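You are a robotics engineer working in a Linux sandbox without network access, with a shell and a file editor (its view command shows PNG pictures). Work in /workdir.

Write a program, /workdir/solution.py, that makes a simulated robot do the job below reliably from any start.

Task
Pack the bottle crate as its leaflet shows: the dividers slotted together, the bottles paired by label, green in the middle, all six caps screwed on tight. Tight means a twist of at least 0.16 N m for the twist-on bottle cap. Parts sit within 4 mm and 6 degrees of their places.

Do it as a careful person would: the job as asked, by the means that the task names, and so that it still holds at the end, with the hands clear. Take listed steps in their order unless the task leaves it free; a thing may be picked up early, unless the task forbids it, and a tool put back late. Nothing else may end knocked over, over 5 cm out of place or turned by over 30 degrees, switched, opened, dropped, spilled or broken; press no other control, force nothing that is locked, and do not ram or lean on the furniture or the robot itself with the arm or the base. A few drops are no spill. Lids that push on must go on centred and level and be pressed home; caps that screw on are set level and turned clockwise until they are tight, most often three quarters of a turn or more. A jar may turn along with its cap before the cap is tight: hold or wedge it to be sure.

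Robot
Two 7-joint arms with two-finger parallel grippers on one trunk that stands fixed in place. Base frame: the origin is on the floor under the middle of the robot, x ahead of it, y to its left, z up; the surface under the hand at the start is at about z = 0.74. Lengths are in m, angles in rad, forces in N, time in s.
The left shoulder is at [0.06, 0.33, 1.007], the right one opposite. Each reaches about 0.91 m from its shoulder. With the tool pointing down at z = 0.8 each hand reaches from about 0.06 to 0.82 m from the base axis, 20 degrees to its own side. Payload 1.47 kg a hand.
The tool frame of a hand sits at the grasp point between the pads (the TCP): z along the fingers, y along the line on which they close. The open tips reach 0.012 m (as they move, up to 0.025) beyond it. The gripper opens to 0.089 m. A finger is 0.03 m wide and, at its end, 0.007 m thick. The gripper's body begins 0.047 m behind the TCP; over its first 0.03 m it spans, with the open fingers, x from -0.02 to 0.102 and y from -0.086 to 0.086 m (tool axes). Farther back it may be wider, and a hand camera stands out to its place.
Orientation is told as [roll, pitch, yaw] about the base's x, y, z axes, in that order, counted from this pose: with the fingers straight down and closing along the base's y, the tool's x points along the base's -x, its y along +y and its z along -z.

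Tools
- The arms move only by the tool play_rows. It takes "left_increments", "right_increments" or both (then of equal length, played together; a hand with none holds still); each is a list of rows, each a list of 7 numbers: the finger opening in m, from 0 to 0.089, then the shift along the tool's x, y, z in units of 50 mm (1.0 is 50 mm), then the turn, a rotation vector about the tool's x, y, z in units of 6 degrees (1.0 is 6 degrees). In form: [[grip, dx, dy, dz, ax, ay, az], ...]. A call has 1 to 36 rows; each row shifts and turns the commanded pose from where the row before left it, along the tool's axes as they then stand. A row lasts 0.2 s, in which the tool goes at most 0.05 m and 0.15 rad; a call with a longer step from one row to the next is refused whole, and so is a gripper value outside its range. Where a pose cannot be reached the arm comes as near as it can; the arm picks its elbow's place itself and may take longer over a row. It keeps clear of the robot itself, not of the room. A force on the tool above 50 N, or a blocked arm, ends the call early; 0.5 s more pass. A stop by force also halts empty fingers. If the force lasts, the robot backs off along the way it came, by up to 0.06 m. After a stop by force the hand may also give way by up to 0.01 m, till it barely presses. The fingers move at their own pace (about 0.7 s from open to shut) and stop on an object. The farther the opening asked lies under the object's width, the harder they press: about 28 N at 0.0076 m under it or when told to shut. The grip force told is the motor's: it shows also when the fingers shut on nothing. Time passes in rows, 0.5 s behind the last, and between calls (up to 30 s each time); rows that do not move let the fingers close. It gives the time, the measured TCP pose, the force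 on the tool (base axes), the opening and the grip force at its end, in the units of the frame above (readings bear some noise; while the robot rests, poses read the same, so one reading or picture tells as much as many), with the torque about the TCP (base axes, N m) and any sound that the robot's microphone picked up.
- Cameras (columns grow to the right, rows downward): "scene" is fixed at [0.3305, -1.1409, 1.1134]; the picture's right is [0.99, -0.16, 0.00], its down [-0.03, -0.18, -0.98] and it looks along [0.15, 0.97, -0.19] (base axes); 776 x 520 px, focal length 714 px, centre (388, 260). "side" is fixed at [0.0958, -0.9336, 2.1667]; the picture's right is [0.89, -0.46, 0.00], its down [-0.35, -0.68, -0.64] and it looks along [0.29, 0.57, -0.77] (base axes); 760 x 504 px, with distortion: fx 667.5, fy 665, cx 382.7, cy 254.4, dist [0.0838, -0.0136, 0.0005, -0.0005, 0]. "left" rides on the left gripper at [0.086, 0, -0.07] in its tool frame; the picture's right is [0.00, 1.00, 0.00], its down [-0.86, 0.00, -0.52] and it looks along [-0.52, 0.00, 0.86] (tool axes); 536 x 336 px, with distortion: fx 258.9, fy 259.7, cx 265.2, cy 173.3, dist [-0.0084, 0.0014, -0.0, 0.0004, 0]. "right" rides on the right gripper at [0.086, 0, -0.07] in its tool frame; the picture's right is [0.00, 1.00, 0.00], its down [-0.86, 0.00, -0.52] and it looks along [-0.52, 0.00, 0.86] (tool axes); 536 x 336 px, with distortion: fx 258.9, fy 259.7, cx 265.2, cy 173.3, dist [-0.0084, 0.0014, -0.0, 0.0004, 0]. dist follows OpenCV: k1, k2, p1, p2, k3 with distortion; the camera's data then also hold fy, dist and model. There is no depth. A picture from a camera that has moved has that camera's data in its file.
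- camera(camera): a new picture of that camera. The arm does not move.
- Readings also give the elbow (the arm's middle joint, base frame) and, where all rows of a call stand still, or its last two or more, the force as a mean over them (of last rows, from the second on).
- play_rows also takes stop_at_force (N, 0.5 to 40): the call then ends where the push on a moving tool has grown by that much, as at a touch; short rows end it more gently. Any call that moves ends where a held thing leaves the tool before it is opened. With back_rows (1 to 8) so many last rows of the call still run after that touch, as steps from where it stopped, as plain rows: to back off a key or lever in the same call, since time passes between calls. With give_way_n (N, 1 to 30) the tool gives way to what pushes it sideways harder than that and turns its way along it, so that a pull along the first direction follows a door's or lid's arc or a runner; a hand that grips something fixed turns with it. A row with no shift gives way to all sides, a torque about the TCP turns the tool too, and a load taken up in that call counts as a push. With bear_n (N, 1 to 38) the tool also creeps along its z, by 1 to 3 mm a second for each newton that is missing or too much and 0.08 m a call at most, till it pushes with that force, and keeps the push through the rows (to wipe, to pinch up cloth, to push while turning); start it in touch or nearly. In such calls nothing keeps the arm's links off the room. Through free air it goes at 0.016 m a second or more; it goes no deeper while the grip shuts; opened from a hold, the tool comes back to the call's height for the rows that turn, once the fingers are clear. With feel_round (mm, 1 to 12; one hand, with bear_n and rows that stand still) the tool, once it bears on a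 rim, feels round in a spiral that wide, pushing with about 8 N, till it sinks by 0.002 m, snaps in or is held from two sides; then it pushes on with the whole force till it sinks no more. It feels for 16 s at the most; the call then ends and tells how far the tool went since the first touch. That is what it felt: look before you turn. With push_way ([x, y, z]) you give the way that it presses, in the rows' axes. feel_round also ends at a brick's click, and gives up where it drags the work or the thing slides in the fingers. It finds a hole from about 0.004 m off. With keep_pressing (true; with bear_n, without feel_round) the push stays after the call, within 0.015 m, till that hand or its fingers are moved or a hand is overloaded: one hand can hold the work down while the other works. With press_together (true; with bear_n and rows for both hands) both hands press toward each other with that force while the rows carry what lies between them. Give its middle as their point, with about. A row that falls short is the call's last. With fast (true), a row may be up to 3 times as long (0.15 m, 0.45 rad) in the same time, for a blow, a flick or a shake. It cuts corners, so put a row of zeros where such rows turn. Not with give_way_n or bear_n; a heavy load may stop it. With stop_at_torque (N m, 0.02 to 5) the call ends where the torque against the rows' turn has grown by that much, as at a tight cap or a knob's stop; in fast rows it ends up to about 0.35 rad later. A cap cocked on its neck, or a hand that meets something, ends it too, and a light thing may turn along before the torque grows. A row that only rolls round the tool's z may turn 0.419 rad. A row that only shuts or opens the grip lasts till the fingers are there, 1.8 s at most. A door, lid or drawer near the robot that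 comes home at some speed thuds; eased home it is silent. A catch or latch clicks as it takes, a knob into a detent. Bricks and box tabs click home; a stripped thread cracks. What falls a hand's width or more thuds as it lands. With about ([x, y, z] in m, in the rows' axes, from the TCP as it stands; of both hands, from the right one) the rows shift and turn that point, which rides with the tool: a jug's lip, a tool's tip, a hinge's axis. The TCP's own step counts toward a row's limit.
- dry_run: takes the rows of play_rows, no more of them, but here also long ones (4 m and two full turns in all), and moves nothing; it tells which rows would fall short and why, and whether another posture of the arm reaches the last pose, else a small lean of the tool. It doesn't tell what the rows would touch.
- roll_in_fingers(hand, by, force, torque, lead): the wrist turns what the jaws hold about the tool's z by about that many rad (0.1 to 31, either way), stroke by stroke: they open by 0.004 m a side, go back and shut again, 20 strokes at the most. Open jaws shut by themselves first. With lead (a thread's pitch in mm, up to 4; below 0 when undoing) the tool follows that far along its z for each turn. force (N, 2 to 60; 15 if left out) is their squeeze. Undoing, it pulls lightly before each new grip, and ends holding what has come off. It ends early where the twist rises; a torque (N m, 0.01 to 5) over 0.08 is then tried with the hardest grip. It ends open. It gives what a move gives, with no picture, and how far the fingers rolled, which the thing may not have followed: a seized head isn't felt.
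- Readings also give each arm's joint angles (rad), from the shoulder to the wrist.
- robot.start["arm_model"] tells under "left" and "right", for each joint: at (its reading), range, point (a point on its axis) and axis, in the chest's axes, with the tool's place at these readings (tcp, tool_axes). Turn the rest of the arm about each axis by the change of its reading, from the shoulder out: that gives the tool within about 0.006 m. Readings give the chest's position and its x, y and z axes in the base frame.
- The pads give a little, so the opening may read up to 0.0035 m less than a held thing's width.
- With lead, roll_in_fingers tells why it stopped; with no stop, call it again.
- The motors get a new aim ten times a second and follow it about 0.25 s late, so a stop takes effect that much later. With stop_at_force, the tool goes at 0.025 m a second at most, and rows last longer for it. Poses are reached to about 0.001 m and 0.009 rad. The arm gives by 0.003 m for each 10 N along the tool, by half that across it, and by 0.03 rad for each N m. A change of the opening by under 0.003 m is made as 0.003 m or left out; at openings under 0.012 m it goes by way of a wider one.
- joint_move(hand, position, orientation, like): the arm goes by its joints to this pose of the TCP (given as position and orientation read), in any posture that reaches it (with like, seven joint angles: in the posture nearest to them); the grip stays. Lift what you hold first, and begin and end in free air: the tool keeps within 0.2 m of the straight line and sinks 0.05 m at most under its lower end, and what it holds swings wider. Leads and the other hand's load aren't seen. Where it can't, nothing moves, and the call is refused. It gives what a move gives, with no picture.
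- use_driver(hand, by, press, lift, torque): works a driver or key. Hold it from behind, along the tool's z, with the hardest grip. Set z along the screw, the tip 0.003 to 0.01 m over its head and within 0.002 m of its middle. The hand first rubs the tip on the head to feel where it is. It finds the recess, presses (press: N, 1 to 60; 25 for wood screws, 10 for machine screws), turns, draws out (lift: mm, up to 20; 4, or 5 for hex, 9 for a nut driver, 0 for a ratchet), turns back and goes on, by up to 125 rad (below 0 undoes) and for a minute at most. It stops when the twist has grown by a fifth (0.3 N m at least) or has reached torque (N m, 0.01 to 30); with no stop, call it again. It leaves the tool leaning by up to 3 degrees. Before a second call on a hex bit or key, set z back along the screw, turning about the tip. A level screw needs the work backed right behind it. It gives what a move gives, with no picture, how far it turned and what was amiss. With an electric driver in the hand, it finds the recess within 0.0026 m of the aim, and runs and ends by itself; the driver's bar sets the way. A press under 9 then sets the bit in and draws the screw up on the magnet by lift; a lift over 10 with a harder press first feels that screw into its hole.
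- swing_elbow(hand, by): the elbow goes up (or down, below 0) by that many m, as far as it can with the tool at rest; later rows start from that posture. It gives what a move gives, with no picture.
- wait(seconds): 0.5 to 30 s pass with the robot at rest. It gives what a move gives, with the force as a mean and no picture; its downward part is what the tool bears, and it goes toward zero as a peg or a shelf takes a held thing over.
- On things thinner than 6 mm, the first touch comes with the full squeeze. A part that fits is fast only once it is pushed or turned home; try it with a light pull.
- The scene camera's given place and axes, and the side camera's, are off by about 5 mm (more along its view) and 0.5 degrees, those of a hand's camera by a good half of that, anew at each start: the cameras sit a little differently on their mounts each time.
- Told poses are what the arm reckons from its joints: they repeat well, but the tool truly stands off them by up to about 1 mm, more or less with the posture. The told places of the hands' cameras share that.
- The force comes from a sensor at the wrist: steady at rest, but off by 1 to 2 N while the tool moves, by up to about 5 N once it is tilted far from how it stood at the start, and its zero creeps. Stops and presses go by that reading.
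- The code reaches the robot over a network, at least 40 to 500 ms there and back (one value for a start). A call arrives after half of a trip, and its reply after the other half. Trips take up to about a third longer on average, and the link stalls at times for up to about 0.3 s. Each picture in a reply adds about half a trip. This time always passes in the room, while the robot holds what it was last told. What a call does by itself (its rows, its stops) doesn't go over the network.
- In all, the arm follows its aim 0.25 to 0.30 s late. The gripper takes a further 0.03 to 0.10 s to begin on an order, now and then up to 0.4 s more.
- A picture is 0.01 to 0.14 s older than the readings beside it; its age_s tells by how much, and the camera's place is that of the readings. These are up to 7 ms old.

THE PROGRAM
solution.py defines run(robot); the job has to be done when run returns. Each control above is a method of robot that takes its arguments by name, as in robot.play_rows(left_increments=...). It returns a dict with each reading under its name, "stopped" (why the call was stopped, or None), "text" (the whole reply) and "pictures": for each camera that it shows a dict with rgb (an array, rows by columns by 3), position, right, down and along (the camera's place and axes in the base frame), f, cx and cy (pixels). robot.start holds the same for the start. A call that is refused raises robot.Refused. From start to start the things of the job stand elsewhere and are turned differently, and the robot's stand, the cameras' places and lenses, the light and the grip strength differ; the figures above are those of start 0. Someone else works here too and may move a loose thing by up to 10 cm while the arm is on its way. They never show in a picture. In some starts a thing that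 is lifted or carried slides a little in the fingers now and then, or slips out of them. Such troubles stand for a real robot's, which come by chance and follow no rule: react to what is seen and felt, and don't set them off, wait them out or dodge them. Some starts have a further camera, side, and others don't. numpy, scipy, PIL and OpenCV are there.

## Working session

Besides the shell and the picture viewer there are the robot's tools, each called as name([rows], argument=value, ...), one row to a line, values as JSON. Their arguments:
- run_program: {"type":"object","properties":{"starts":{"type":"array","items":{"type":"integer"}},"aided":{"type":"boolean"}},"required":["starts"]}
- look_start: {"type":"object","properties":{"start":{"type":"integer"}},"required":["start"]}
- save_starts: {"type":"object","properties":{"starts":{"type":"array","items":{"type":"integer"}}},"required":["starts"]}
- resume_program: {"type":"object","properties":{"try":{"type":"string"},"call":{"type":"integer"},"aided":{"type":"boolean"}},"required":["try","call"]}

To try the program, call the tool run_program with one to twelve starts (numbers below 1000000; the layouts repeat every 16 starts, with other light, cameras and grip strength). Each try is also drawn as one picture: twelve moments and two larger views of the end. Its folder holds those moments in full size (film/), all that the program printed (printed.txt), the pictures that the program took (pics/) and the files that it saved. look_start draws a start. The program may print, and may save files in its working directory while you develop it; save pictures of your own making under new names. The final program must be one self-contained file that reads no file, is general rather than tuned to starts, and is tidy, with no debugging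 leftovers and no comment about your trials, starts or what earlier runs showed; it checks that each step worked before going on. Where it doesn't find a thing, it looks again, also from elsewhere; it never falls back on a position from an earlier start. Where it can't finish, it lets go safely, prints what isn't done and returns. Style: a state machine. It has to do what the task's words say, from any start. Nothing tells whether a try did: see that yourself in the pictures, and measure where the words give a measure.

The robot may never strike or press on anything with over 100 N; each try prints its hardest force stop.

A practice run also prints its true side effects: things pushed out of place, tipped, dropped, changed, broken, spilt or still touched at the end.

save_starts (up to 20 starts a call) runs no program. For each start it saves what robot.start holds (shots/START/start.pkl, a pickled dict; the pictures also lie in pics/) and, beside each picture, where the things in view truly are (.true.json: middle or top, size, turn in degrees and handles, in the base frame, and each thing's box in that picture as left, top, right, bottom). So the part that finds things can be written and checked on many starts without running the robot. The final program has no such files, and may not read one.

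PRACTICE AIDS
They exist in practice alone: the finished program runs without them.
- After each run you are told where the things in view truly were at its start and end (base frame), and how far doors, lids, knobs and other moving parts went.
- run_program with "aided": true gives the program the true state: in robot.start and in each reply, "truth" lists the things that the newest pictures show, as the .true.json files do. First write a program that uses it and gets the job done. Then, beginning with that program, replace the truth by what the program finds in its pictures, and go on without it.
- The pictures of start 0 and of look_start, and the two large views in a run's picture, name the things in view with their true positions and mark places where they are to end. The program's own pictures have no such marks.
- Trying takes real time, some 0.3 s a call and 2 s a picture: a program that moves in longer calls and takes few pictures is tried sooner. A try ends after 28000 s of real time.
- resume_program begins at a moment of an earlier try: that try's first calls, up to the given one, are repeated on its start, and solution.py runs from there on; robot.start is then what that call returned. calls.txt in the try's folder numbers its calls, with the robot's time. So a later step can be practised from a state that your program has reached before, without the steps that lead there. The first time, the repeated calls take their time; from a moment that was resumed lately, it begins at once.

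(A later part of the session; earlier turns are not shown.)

```bash
cd /workdir; cat > util.py <<'E'
import json,glob,pickle,numpy as np
def truth(s):
    out={}
    for f in glob.glob(f'/workdir/shots/{s}/pics/*.true.json'):
        for t in json.load(open(f))['things']:
            out[(t['name'],tuple(t['centre']))]=t
    return [out[k] for k in sorted(out)]
def start(s): return pickle.load(open(f'/workdir/shots/{s}/start.pkl','rb'))
E
python3 -c "
from util import *
for s in range(16):
    d=start(s)
    print('==',s,d['left_position'],d['right_position'],d['left_orientation'],d['chest position'],d['chest axes'][0],list(d['pictures']), d['pictures']['scene']['position'], d['pictures']['left']['f'],d['pictures']['left']['rgb'].shape)
    for t in truth(s): print('  ',t['name'],t['centre'],t['size'],t['yaw'],t['tilt'],{k:v for k,v in t.items() if k not in ('name','centre','size','yaw','tilt','box','foot_top_z')} or '')
"
python3 -c "
from PIL import Image
for cam,(w,h) in dict(scene=(776,520),side=(760,504)).items():
  for k in range(2):
    M=Image.new('RGB',(w*2*2//2,h*4*2//2))
    for i in range(8):
        M.paste(Image.open(f'shots/{k*8+i}/pics/000_{cam}.png'),(i%2*w,i//2*h))
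    M.save(f'pics/m_{cam}{k}.png')
"
```

```text
== 0 [0.4583, 0.2721, 1.0129] [0.4311, -0.1687, 1.0101] [0.0, 0.0, 0.0] [-0.0001, 0.0001, 1.0073] [1.0, 0.0004, 0.0] ['scene', 'right', 'left', 'side'] [ 0.3305 -1.1409  1.1134] 258.9 (336, 536, 3)
   bottle crate [0.623, 0.091, 0.777] [0.202, 0.139, 0.075] 93.0 0 
   green mango bottle [0.497, 0.335, 0.814] [0.054, 0.054, 0.148] -92.0 0 
   green mango bottle [0.854, 0.414, 0.814] [0.054, 0.054, 0.148] 40.0 0 
   long divider [0.755, -0.171, 0.779] [0.184, 0.003, 0.062] -81.0 0 
   mango milk bottle [0.625, 0.276, 0.814] [0.054, 0.054, 0.148] -166.0 0 
   mango milk bottle [0.752, 0.371, 0.814] [0.054, 0.054, 0.148] -166.0 0 
   ripe mango bottle [0.591, 0.428, 0.814] [0.054, 0.054, 0.148] 36.0 0 
   ripe mango bottle [0.75, 0.09, 0.814] [0.054, 0.054, 0.148] -105.0 0 
   short divider [0.672, -0.184, 0.779] [0.121, 0.003, 0.062] -81.0 0 
   short divider [0.713, -0.178, 0.779] [0.121, 0.003, 0.062] -81.0 0 
   twist-on bottle cap [0.448, -0.202, 0.748] [0.04, 0.04, 0.016] -39.0 0 
   twist-on bottle cap [0.459, -0.063, 0.748] [0.04, 0.04, 0.016] 179.0 0 
   twist-on bottle cap [0.496, 0.071, 0.748] [0.04, 0.04, 0.016] 113.0 0 
   twist-on bottle cap [0.559, -0.098, 0.748] [0.04, 0.04, 0.016] -159.0 0 
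   twist-on bottle cap [0.566, -0.244, 0.748] [0.04, 0.04, 0.016] -127.0 0 
   twist-on bottle cap [0.598, -0.165, 0.748] [0.04, 0.04, 0.016] -94.0 0 
== 1 [0.4392, 0.1469, 1.0265] [0.4135, -0.2084, 1.0766] [0.0, 0.0, 0.002] [0.0001, -0.0001, 1.007] [1.0, 0.0004, 0.0] ['scene', 'right', 'left', 'side'] [ 0.3728 -1.2073  1.2709] 258.9 (336, 536, 3)
   bottle crate [0.612, 0.001, 0.777] [0.202, 0.139, 0.075] -81.0 0 
   green mango bottle [0.479, 0.159, 0.814] [0.054, 0.054, 0.148] -1.0 0 
   green mango bottle [0.653, 0.351, 0.814] [0.054, 0.054, 0.148] 103.0 0 
   long divider [0.732, -0.265, 0.779] [0.184, 0.003, 0.062] -90.0 0 
   mango milk bottle [0.525, 0.245, 0.814] [0.054, 0.054, 0.148] -121.0 0 
   mango milk bottle [0.766, 0.292, 0.814] [0.054, 0.054, 0.148] 86.0 0 
   ripe mango bottle [0.536, 0.355, 0.814] [0.054, 0.054, 0.148] 169.0 0 
   ripe mango bottle [0.704, 0.169, 0.814] [0.054, 0.054, 0.148] 155.0 0 
   short divider [0.648, -0.265, 0.779] [0.121, 0.003, 0.062] -90.0 0 
   short divider [0.69, -0.265, 0.779] [0.121, 0.003, 0.062] -90.0 0 
   twist-on bottle cap [0.441, -0.256, 0.748] [0.04, 0.04, 0.016] -165.0 0 
   twist-on bottle cap [0.461, -0.134, 0.748] [0.04, 0.04, 0.016] -62.0 0 
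   twist-on bottle cap [0.482, -0.326, 0.748] [0.04, 0.04, 0.016] 149.0 0 
   twist-on bottle cap [0.545, -0.182, 0.748] [0.04, 0.04, 0.016] 24.0 0 
   twist-on bottle cap [0.565, -0.286, 0.748] [0.04, 0.04, 0.016] -6.0 0 
   twist-on bottle cap [0.617, -0.374, 0.748] [0.04, 0.04, 0.016] 78.0 0 
== 2 [0.3552, 0.164, 1.0972] [0.4217, -0.192, 1.0261] [-0.002, 0.0, 0.0] [0.0, 0.0, 1.007] [1.0, 0.0004, 0.0] ['scene', 'right', 'left', 'side'] [0.2795 0.8492 1.2884] 258.9 (336, 536, 3)
   bottle crate [0.696, 0.019, 0.777] [0.202, 0.139, 0.075] -102.0 0 
   green mango bottle [0.555, 0.326, 0.814] [0.054, 0.054, 0.148] -27.0 0 
   green mango bottle [0.926, 0.35, 0.814] [0.054, 0.054, 0.148] 45.0 0 
   long divider [0.782, -0.215, 0.779] [0.184, 0.003, 0.062] -90.0 0 
   mango milk bottle [0.535, 0.192, 0.814] [0.054, 0.054, 0.148] -106.0 0 
   mango milk bottle [0.681, 0.332, 0.814] [0.054, 0.054, 0.148] 27.0 0 
   ripe mango bottle [0.558, 0.408, 0.814] [0.054, 0.054, 0.148] 172.0 0 
   ripe mango bottle [0.772, 0.22, 0.814] [0.054, 0.054, 0.148] -172.0 0 
   short divider [0.698, -0.215, 0.779] [0.121, 0.003, 0.062] -90.0 0 
   short divider [0.74, -0.215, 0.779] [0.121, 0.003, 0.062] -90.0 0 
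   twist-on bottle cap [0.477, -0.075, 0.748] [0.04, 0.04, 0.016] -172.0 0 
   twist-on bottle cap [0.511, -0.311, 0.748] [0.04, 0.04, 0.016] -106.0 0 
   twist-on bottle cap [0.516, 0.06, 0.748] [0.04, 0.04, 0.016] -179.0 0 
   twist-on bottle cap [0.546, -0.195, 0.748] [0.04, 0.04, 0.016] -68.0 0 
   twist-on bottle cap [0.591, -0.28, 0.748] [0.04, 0.04, 0.016] 45.0 0 
   twist-on bottle cap [0.634, -0.201, 0.748] [0.04, 0.04, 0.016] 101.0 0 
== 3 [0.433, 0.163, 1.0335] [0.4185, -0.1981, 1.0448] [0.0, 0.0, 0.002] [-0.0, 0.0, 1.0069] [1.0, 0.0004, 0.0] ['scene', 'right', 'left', 'side'] [-0.1228  1.0725  1.3648] 258.9 (336, 536, 3)
   bottle crate [0.644, 0.041, 0.777] [0.202, 0.139, 0.075] -90.0 0 
   green mango bottle [0.566, 0.324, 0.814] [0.054, 0.054, 0.148] -46.0 0 
   green mango bottle [0.751, 0.406, 0.814] [0.054, 0.054, 0.148] -44.0 0 
   long divider [0.76, -0.207, 0.779] [0.184, 0.003, 0.062] -89.0 0 
   mango milk bottle [0.451, 0.095, 0.814] [0.054, 0.054, 0.148] -179.0 0 
   mango milk bottle [0.635, 0.211, 0.814] [0.054, 0.054, 0.148] 38.0 0 
   ripe mango bottle [0.473, 0.275, 0.814] [0.054, 0.054, 0.148] 150.0 0 
   ripe mango bottle [0.744, 0.216, 0.814] [0.054, 0.054, 0.148] 110.0 0 
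   short divider [0.676, -0.208, 0.779] [0.121, 0.003, 0.062] -89.0 0 
   short divider [0.718, -0.207, 0.779] [0.121, 0.003, 0.062] -89.0 0 
   twist-on bottle cap [0.453, -0.303, 0.748] [0.04, 0.04, 0.016] -53.0 0 
   twist-on bottle cap [0.454, -0.233, 0.748] [0.04, 0.04, 0.016] 71.0 0 
   twist-on bottle cap [0.479, -0.151, 0.748] [0.04, 0.04, 0.016] -145.0 0 
   twist-on bottle cap [0.592, -0.266, 0.748] [0.04, 0.04, 0.016] 106.0 0 
   twist-on bottle cap [0.6, -0.189, 0.748] [0.04, 0.04, 0.016] -86.0 0 
   twist-on bottle cap [0.601, -0.121, 0.748] [0.04, 0.04, 0.016] -142.0 0 
== 4 [0.4608, 0.0409, 1.004] [0.4413, -0.294, 0.9983] [0.0, 0.0, 0.002] [-0.0002, 0.0001, 1.0071] [1.0, 0.0004, 0.0] ['scene', 'right', 'left', 'side'] [-0.0417 -1.1672  1.2795] 258.9 (336, 536, 3)
   bottle crate [0.537, 0.0, 0.777] [0.202, 0.139, 0.075] -96.0 0 
   green mango bottle [0.367, 0.13, 0.814] [0.054, 0.054, 0.148] -2.0 0 
   green mango bottle [0.741, 0.326, 0.814] [0.054, 0.054, 0.148] 8.0 0 
   long divider [0.645, -0.298, 0.779] [0.184, 0.003, 0.062] -88.0 0 
   mango milk bottle [0.465, 0.164, 0.814] [0.054, 0.054, 0.148] -155.0 0 
   mango milk bottle [0.545, 0.287, 0.814] [0.054, 0.054, 0.148] -176.0 0 
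   ripe mango bottle [0.432, 0.377, 0.814] [0.054, 0.054, 0.148] 8.0 0 
   ripe mango bottle [0.627, 0.187, 0.814] [0.054, 0.054, 0.148] -64.0 0 
   short divider [0.561, -0.301, 0.779] [0.121, 0.003, 0.062] -88.0 0 
   short divider [0.603, -0.299, 0.779] [0.121, 0.003, 0.062] -88.0 0 
   twist-on bottle cap [0.355, -0.361, 0.748] [0.04, 0.04, 0.016] -68.0 0 
   twist-on bottle cap [0.361, -0.024, 0.748] [0.04, 0.04, 0.016] 110.0 0 
   twist-on bottle cap [0.376, -0.249, 0.748] [0.04, 0.04, 0.016] -18.0 0 
   twist-on bottle cap [0.42, -0.365, 0.748] [0.04, 0.04, 0.016] -172.0 0 
   twist-on bottle cap [0.487, -0.245, 0.748] [0.04, 0.04, 0.016] -21.0 0 
   twist-on bottle cap [0.563, -0.177, 0.748] [0.04, 0.04, 0.016] 1.0 0 
== 5 [0.3718, 0.1208, 1.0719] [0.4225, -0.3264, 1.046] [0.0, 0.0, 0.0] [0.0, -0.0, 1.0068] [1.0, 0.0004, 0.0] ['scene', 'right', 'left', 'side'] [ 0.0281 -0.6945  1.3058] 258.9 (336, 536, 3)
   bottle crate [0.569, 0.004, 0.777] [0.202, 0.139, 0.075] -96.0 0 
   green mango bottle [0.42, 0.247, 0.814] [0.054, 0.054, 0.148] 4.0 0 
   green mango bottle [0.854, 0.313, 0.814] [0.054, 0.054, 0.148] -1.0 0 
   long divider [0.697, -0.24, 0.779] [0.184, 0.003, 0.062] -77.0 0 
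   mango milk bottle [0.43, 0.07, 0.814] [0.054, 0.054, 0.148] 43.0 0 
   mango milk bottle [0.62, 0.285, 0.814] [0.054, 0.054, 0.148] 166.0 0 
   ripe mango bottle [0.502, 0.347, 0.814] [0.054, 0.054, 0.148] -26.0 0 
   ripe mango bottle [0.674, 0.169, 0.814] [0.054, 0.054, 0.148] 69.0 0 
   short divider [0.616, -0.26, 0.779] [0.121, 0.003, 0.062] -77.0 0 
   short divider [0.657, -0.25, 0.779] [0.121, 0.003, 0.062] -77.0 0 
   twist-on bottle cap [0.412, -0.144, 0.748] [0.04, 0.04, 0.016] 52.0 0 
   twist-on bottle cap [0.414, -0.256, 0.748] [0.04, 0.04, 0.016] -92.0 0 
   twist-on bottle cap [0.427, -0.344, 0.748] [0.04, 0.04, 0.016] -77.0 0 
   twist-on bottle cap [0.47, -0.246, 0.748] [0.04, 0.04, 0.016] 93.0 0 
   twist-on bottle cap [0.527, -0.371, 0.748] [0.04, 0.04, 0.016] -109.0 0 
   twist-on bottle cap [0.527, -0.167, 0.748] [0.04, 0.04, 0.016] -62.0 0 
== 6 [0.4379, 0.1499, 1.0042] [0.4463, -0.2362, 1.0718] [-0.002, 0.0, 0.0] [0.0001, -0.0001, 1.0071] [1.0, 0.0004, 0.0] ['scene', 'right', 'left', 'side'] [ 0.2151 -0.7913  1.1585] 258.9 (336, 536, 3)
   bottle crate [0.607, 0.037, 0.777] [0.202, 0.139, 0.075] -75.0 0 
   green mango bottle [0.435, 0.313, 0.814] [0.054, 0.054, 0.148] -25.0 0 
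   green mango bottle [0.757, 0.338, 0.814] [0.054, 0.054, 0.148] -23.0 0 
   long divider [0.693, -0.258, 0.779] [0.184, 0.003, 0.062] -91.0 0 
   mango milk bottle [0.501, 0.223, 0.814] [0.054, 0.054, 0.148] 133.0 0 
   mango milk bottle [0.586, 0.316, 0.814] [0.054, 0.054, 0.148] -47.0 0 
   ripe mango bottle [0.557, 0.409, 0.814] [0.054, 0.054, 0.148] -25.0 0 
   ripe mango bottle [0.631, 0.221, 0.814] [0.054, 0.054, 0.148] -158.0 0 
   short divider [0.609, -0.256, 0.779] [0.121, 0.003, 0.062] -91.0 0 
   short divider [0.651, -0.257, 0.779] [0.121, 0.003, 0.062] -91.0 0 
   twist-on bottle cap [0.412, -0.163, 0.748] [0.04, 0.04, 0.016] 48.0 0 
   twist-on bottle cap [0.414, 0.084, 0.748] [0.04, 0.04, 0.016] -149.0 0 
   twist-on bottle cap [0.438, -0.295, 0.748] [0.04, 0.04, 0.016] -108.0 0 
   twist-on bottle cap [0.516, -0.195, 0.748] [0.04, 0.04, 0.016] -9.0 0 
   twist-on bottle cap [0.549, -0.12, 0.748] [0.04, 0.04, 0.016] -88.0 0 
   twist-on bottle cap [0.63, -0.125, 0.748] [0.04, 0.04, 0.016] -118.0 0 
== 7 [0.4128, 0.2092, 1.0282] [0.4448, -0.1288, 1.044] [0.0, 0.0, 0.0] [-0.0, -0.0, 1.0069] [1.0, 0.0, 0.0] ['scene', 'right', 'left', 'side'] [ 0.1478 -0.6847  1.2344] 258.9 (336, 536, 3)
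   bottle crate [0.673, 0.116, 0.777] [0.202, 0.139, 0.075] 6.0 0 
   green mango bottle [0.552, 0.411, 0.814] [0.054, 0.054, 0.148] 81.0 0 
   green mango bottle [0.778, 0.51, 0.814] [0.054, 0.054, 0.148] -110.0 0 
   long divider [0.746, -0.082, 0.779] [0.184, 0.003, 0.062] -88.0 0 
   mango milk bottle [0.542, 0.289, 0.814] [0.054, 0.054, 0.148] 42.0 0 
   mango milk bottle [0.847, 0.41, 0.814] [0.054, 0.054, 0.148] -83.0 0 
   ripe mango bottle [0.632, 0.489, 0.814] [0.054, 0.054, 0.148] 87.0 0 
   ripe mango bottle [0.687, 0.37, 0.814] [0.054, 0.054, 0.148] 29.0 0 
   short divider [0.662, -0.085, 0.779] [0.121, 0.003, 0.062] -88.0 0 
   short divider [0.704, -0.083, 0.779] [0.121, 0.003, 0.062] -88.0 0 
   twist-on bottle cap [0.451, -0.123, 0.748] [0.04, 0.04, 0.016] -94.0 0 
   twist-on bottle cap [0.456, -0.042, 0.748] [0.04, 0.04, 0.016] -117.0 0 
   twist-on bottle cap [0.457, -0.255, 0.748] [0.04, 0.04, 0.016] -137.0 0 
   twist-on bottle cap [0.461, 0.154, 0.748] [0.04, 0.04, 0.016] 109.0 0 
   twist-on bottle cap [0.568, -0.215, 0.748] [0.04, 0.04, 0.016] -162.0 0 
   twist-on bottle cap [0.593, -0.091, 0.748] [0.04, 0.04, 0.016] 122.0 0 
== 8 [0.4329, 0.1649, 1.031] [0.4086, -0.2178, 1.0765] [0.0, 0.0, 0.002] [-0.0, -0.0001, 1.007] [1.0, 0.0004, 0.0] ['scene', 'right', 'left', 'side'] [0.1862 0.8793 1.0831] 258.9 (336, 536, 3)
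   bottle crate [0.681, 0.025, 0.777] [0.202, 0.139, 0.075] -139.0 0 
   green mango bottle [0.622, 0.329, 0.814] [0.054, 0.054, 0.148] -27.0 0 
   green mango bottle [0.664, 0.43, 0.814] [0.054, 0.054, 0.148] -12.0 0 
   long divider [0.782, -0.213, 0.779] [0.184, 0.003, 0.062] -74.0 0 
   mango milk bottle [0.576, 0.239, 0.814] [0.054, 0.054, 0.148] 74.0 0 
   mango milk bottle [0.813, 0.368, 0.814] [0.054, 0.054, 0.148] -64.0 0 
   ripe mango bottle [0.503, 0.421, 0.814] [0.054, 0.054, 0.148] 120.0 0 
   ripe mango bottle [0.712, 0.229, 0.814] [0.054, 0.054, 0.148] 148.0 0 
   short divider [0.701, -0.236, 0.779] [0.121, 0.003, 0.062] -74.0 0 
   short divider [0.741, -0.225, 0.779] [0.121, 0.003, 0.062] -74.0 0 
   twist-on bottle cap [0.487, -0.066, 0.748] [0.04, 0.04, 0.016] -99.0 0 
   twist-on bottle cap [0.511, -0.309, 0.748] [0.04, 0.04, 0.016] 90.0 0 
   twist-on bottle cap [0.515, -0.133, 0.748] [0.04, 0.04, 0.016] 37.0 0 
   twist-on bottle cap [0.589, -0.194, 0.748] [0.04, 0.04, 0.016] -93.0 0 
   twist-on bottle cap [0.593, -0.278, 0.748] [0.04, 0.04, 0.016] -73.0 0 
   twist-on bottle cap [0.654, -0.343, 0.748] [0.04, 0.04, 0.016] 109.0 0 
== 9 [0.3756, 0.2701, 1.0847] [0.4445, -0.1273, 1.058] [0.0, 0.0, 0.0] [0.0, -0.0, 1.007] [1.0, 0.0004, 0.0] ['scene', 'right', 'left', 'side'] [-0.0058  0.8508  1.2519] 258.9 (336, 536, 3)
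   bottle crate [0.604, 0.13, 0.777] [0.202, 0.139, 0.075] 53.0 0 
   green mango bottle [0.48, 0.398, 0.814] [0.054, 0.054, 0.148] -2.0 0 
   green mango bottle [0.72, 0.498, 0.814] [0.054, 0.054, 0.148] 134.0 0 
   long divider [0.714, -0.149, 0.779] [0.184, 0.003, 0.062] -107.0 0 
   mango milk bottle [0.596, 0.316, 0.814] [0.054, 0.054, 0.148] -17.0 0 
   mango milk bottle [0.774, 0.416, 0.814] [0.054, 0.054, 0.148] 87.0 0 
   ripe mango bottle [0.588, 0.463, 0.814] [0.054, 0.054, 0.148] -70.0 0 
   ripe mango bottle [0.685, 0.301, 0.814] [0.054, 0.054, 0.148] 173.0 0 
   short divider [0.633, -0.125, 0.779] [0.121, 0.003, 0.062] -107.0 0 
   short divider [0.673, -0.137, 0.779] [0.121, 0.003, 0.062] -107.0 0 
   twist-on bottle cap [0.4, -0.043, 0.748] [0.04, 0.04, 0.016] -179.0 0 
   twist-on bottle cap [0.401, 0.154, 0.748] [0.04, 0.04, 0.016] -14.0 0 
   twist-on bottle cap [0.402, -0.122, 0.748] [0.04, 0.04, 0.016] -76.0 0 
   twist-on bottle cap [0.442, -0.206, 0.748] [0.04, 0.04, 0.016] -83.0 0 
   twist-on bottle cap [0.485, -0.072, 0.748] [0.04, 0.04, 0.016] -124.0 0 
   twist-on bottle cap [0.55, -0.075, 0.748] [0.04, 0.04, 0.016] -91.0 0 
== 10 [0.4097, 0.2152, 1.0724] [0.4535, -0.0927, 1.0258] [0.0, -0.002, 0.002] [0.0001, 0.0002, 1.007] [1.0, 0.0004, 0.0] ['scene', 'right', 'left', 'side'] [0.0027 0.9354 1.1083] 258.9 (336, 536, 3)
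   bottle crate [0.636, 0.145, 0.777] [0.202, 0.139, 0.075] -87.0 0 
   green mango bottle [0.659, 0.417, 0.814] [0.054, 0.054, 0.148] -25.0 0 
   green mango bottle [0.825, 0.541, 0.814] [0.054, 0.054, 0.148] -171.0 0 
   long divider [0.717, -0.119, 0.779] [0.184, 0.003, 0.062] -78.0 0 
   mango milk bottle [0.588, 0.304, 0.814] [0.054, 0.054, 0.148] 38.0 0 
   mango milk bottle [0.798, 0.401, 0.814] [0.054, 0.054, 0.148] -178.0 0 
   ripe mango bottle [0.512, 0.494, 0.814] [0.054, 0.054, 0.148] 84.0 0 
   ripe mango bottle [0.749, 0.302, 0.814] [0.054, 0.054, 0.148] -109.0 0 
   short divider [0.635, -0.136, 0.779] [0.121, 0.003, 0.062] -78.0 0 
   short divider [0.676, -0.128, 0.779] [0.121, 0.003, 0.062] -78.0 0 
   twist-on bottle cap [0.454, -0.182, 0.748] [0.04, 0.04, 0.016] 137.0 0 
   twist-on bottle cap [0.46, -0.094, 0.748] [0.04, 0.04, 0.016] -116.0 0 
   twist-on bottle cap [0.511, 0.036, 0.748] [0.04, 0.04, 0.016] -128.0 0 
   twist-on bottle cap [0.532, -0.188, 0.748] [0.04, 0.04, 0.016] 164.0 0 
   twist-on bottle cap [0.552, -0.1, 0.748] [0.04, 0.04, 0.016] -126.0 0 
   twist-on bottle cap [0.553, -0.028, 0.748] [0.04, 0.04, 0.016] -93.0 0 
== 11 [0.4203, 0.1943, 1.0694] [0.4501, -0.1074, 1.0497] [-0.002, 0.0, 0.0] [0.0001, -0.0001, 1.007] [1.0, 0.0, 0.0] ['scene', 'right', 'left', 'side'] [-0.03   -0.9923  1.1287] 258.9 (336, 536, 3)
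   bottle crate [0.636, 0.135, 0.777] [0.202, 0.139, 0.075] 2.0 0 
   green mango bottle [0.581, 0.41, 0.814] [0.054, 0.054, 0.148] -9.0 0 
   green mango bottle [0.739, 0.49, 0.814] [0.054, 0.054, 0.148] 175.0 0 
   long divider [0.737, -0.147, 0.779] [0.184, 0.003, 0.062] -98.0 0 
   mango milk bottle [0.584, 0.267, 0.814] [0.054, 0.054, 0.148] 93.0 0 
   mango milk bottle [0.688, 0.388, 0.814] [0.054, 0.054, 0.148] 163.0 0 
   ripe mango bottle [0.545, 0.497, 0.814] [0.054, 0.054, 0.148] -47.0 0 
   ripe mango bottle [0.676, 0.271, 0.814] [0.054, 0.054, 0.148] 175.0 0 
   short divider [0.653, -0.135, 0.779] [0.121, 0.003, 0.062] -98.0 0 
   short divider [0.695, -0.141, 0.779] [0.121, 0.003, 0.062] -98.0 0 
   twist-on bottle cap [0.451, -0.202, 0.748] [0.04, 0.04, 0.016] -133.0 0 
   twist-on bottle cap [0.471, 0.057, 0.748] [0.04, 0.04, 0.016] -41.0 0 
   twist-on bottle cap [0.476, -0.131, 0.748] [0.04, 0.04, 0.016] 154.0 0 
   twist-on bottle cap [0.551, 0.006, 0.748] [0.04, 0.04, 0.016] -44.0 0 
   twist-on bottle cap [0.576, -0.204, 0.748] [0.04, 0.04, 0.016] 26.0 0 
   twist-on bottle cap [0.619, -0.028, 0.748] [0.04, 0.04, 0.016] 164.0 0 
== 12 [0.3856, 0.0685, 1.0678] [0.4258, -0.2729, 1.0416] [0.0, 0.0, 0.0] [-0.0, 0.0001, 1.0069] [1.0, 0.0004, 0.0] ['scene', 'right', 'left', 'side'] [-0.0127 -0.7051  1.1089] 258.9 (336, 536, 3)
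   bottle crate [0.612, -0.054, 0.777] [0.202, 0.139, 0.075] 165.0 0 
   green mango bottle [0.517, 0.195, 0.814] [0.054, 0.054, 0.148] 3.0 0 
   green mango bottle [0.649, 0.288, 0.814] [0.054, 0.054, 0.148] -10.0 0 
   long divider [0.757, -0.302, 0.779] [0.184, 0.003, 0.062] -78.0 0 
   mango milk bottle [0.633, 0.12, 0.814] [0.054, 0.054, 0.148] -47.0 0 
   mango milk bottle [0.789, 0.236, 0.814] [0.054, 0.054, 0.148] -127.0 0 
   ripe mango bottle [0.557, 0.345, 0.814] [0.054, 0.054, 0.148] -6.0 0 
   ripe mango bottle [0.784, 0.137, 0.814] [0.054, 0.054, 0.148] 120.0 0 
   short divider [0.675, -0.32, 0.779] [0.121, 0.003, 0.062] -78.0 0 
   short divider [0.716, -0.311, 0.779] [0.121, 0.003, 0.062] -78.0 0 
   twist-on bottle cap [0.501, -0.252, 0.748] [0.04, 0.04, 0.016] -9.0 0 
   twist-on bottle cap [0.504, -0.35, 0.748] [0.04, 0.04, 0.016] 61.0 0 
   twist-on bottle cap [0.525, -0.185, 0.748] [0.04, 0.04, 0.016] -90.0 0 
   twist-on bottle cap [0.57, -0.34, 0.748] [0.04, 0.04, 0.016] -11.0 0 
   twist-on bottle cap [0.601, -0.184, 0.748] [0.04, 0.04, 0.016] -87.0 0 
   twist-on bottle cap [0.608, -0.248, 0.748] [0.04, 0.04, 0.016] -91.0 0 
== 13 [0.4609, 0.0407, 0.978] [0.4315, -0.3148, 1.0319] [0.0, 0.0, 0.0] [0.0001, -0.0002, 1.0069] [1.0, 0.0004, 0.0] ['scene', 'right', 'left', 'side'] [-2.0000e-04 -1.2105e+00  1.1409e+00] 258.9 (336, 536, 3)
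   bottle crate [0.624, -0.105, 0.777] [0.202, 0.139, 0.075] 170.0 0 
   green mango bottle [0.412, 0.185, 0.814] [0.054, 0.054, 0.148] -8.0 0 
   green mango bottle [0.833, 0.212, 0.814] [0.054, 0.054, 0.148] -142.0 0 
   long divider [0.693, -0.306, 0.779] [0.184, 0.003, 0.062] -98.0 0 
   mango milk bottle [0.484, 0.067, 0.814] [0.054, 0.054, 0.148] 14.0 0 
   mango milk bottle [0.583, 0.205, 0.814] [0.054, 0.054, 0.148] 105.0 0 
   ripe mango bottle [0.469, 0.315, 0.814] [0.054, 0.054, 0.148] 56.0 0 
   ripe mango bottle [0.606, 0.107, 0.814] [0.054, 0.054, 0.148] -6.0 0 
   short divider [0.61, -0.294, 0.779] [0.121, 0.003, 0.062] -98.0 0 
   short divider [0.651, -0.3, 0.779] [0.121, 0.003, 0.062] -98.0 0 
   twist-on bottle cap [0.422, -0.206, 0.748] [0.04, 0.04, 0.016] 144.0 0 
   twist-on bottle cap [0.426, -0.39, 0.748] [0.04, 0.04, 0.016] -46.0 0 
   twist-on bottle cap [0.45, -0.097, 0.748] [0.04, 0.04, 0.016] 81.0 0 
   twist-on bottle cap [0.458, -0.31, 0.748] [0.04, 0.04, 0.016] -124.0 0 
   twist-on bottle cap [0.526, -0.358, 0.748] [0.04, 0.04, 0.016] -10.0 0 
   twist-on bottle cap [0.543, -0.277, 0.748] [0.04, 0.04, 0.016] -85.0 0 
== 14 [0.4465, 0.1215, 1.0325] [0.3477, -0.1796, 1.103] [-0.002, -0.002, -0.002] [-0.0, 0.0, 1.007] [1.0, 0.0, 0.0] ['scene', 'right', 'left', 'side'] [ 0.0223 -0.7465  1.1927] 258.9 (336, 536, 3)
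   bottle crate [0.515, 0.071, 0.777] [0.202, 0.139, 0.075] -86.0 0 
   green mango bottle [0.425, 0.285, 0.814] [0.054, 0.054, 0.148] 111.0 0 
   green mango bottle [0.546, 0.385, 0.814] [0.054, 0.054, 0.148] -114.0 0 
   long divider [0.719, -0.21, 0.779] [0.184, 0.003, 0.062] -62.0 0 
   mango milk bottle [0.365, 0.135, 0.814] [0.054, 0.054, 0.148] -97.0 0 
   mango milk bottle [0.631, 0.271, 0.814] [0.054, 0.054, 0.148] 161.0 0 
   ripe mango bottle [0.455, 0.42, 0.814] [0.054, 0.054, 0.148] -12.0 0 
   ripe mango bottle [0.666, 0.167, 0.814] [0.054, 0.054, 0.148] 179.0 0 
   short divider [0.644, -0.249, 0.779] [0.121, 0.003, 0.062] -62.0 0 
   short divider [0.682, -0.229, 0.779] [0.121, 0.003, 0.062] -62.0 0 
   twist-on bottle cap [0.359, -0.291, 0.748] [0.04, 0.04, 0.016] 59.0 0 
   twist-on bottle cap [0.36, -0.012, 0.748] [0.04, 0.04, 0.016] -118.0 0 
   twist-on bottle cap [0.369, -0.083, 0.748] [0.04, 0.04, 0.016] 46.0 0 
   twist-on bottle cap [0.392, -0.159, 0.748] [0.04, 0.04, 0.016] 176.0 0 
   twist-on bottle cap [0.502, -0.322, 0.748] [0.04, 0.04, 0.016] 100.0 0 
   twist-on bottle cap [0.52, -0.198, 0.748] [0.04, 0.04, 0.016] -105.0 0 
== 15 [0.4518, 0.2692, 1.0992] [0.5666, -0.2519, 1.0029] [-0.002, 0.0, 0.002] [-0.0001, 0.0001, 1.0072] [1.0, 0.0004, 0.0] ['scene', 'right', 'left', 'side'] [ 0.3459 -0.7731  1.1201] 258.9 (336, 536, 3)
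   bottle crate [0.625, 0.095, 0.777] [0.202, 0.139, 0.075] -90.0 0 
   green mango bottle [0.496, 0.354, 0.814] [0.054, 0.054, 0.148] -174.0 0 
   green mango bottle [0.892, 0.452, 0.814] [0.054, 0.054, 0.148] 1.0 0 
   long divider [0.748, -0.178, 0.779] [0.184, 0.003, 0.062] -90.0 0 
   mango milk bottle [0.536, 0.254, 0.814] [0.054, 0.054, 0.148] -53.0 0 
   mango milk bottle [0.635, 0.424, 0.814] [0.054, 0.054, 0.148] -171.0 0 
   ripe mango bottle [0.542, 0.457, 0.814] [0.054, 0.054, 0.148] -75.0 0 
   ripe mango bottle [0.738, 0.276, 0.814] [0.054, 0.054, 0.148] -45.0 0 
   short divider [0.664, -0.179, 0.779] [0.121, 0.003, 0.062] -90.0 0 
   short divider [0.706, -0.178, 0.779] [0.121, 0.003, 0.062] -90.0 0 
   twist-on bottle cap [0.449, -0.218, 0.748] [0.04, 0.04, 0.016] 165.0 0 
   twist-on bottle cap [0.47, 0.049, 0.748] [0.04, 0.04, 0.016] -160.0 0 
   twist-on bottle cap [0.503, -0.127, 0.748] [0.04, 0.04, 0.016] -91.0 0 
   twist-on bottle cap [0.511, -0.026, 0.748] [0.04, 0.04, 0.016] 68.0 0 
   twist-on bottle cap [0.579, -0.162, 0.748] [0.04, 0.04, 0.016] -79.0 0 
   twist-on bottle cap [0.605, -0.097, 0.748] [0.04, 0.04, 0.016] 0.0 0 
```

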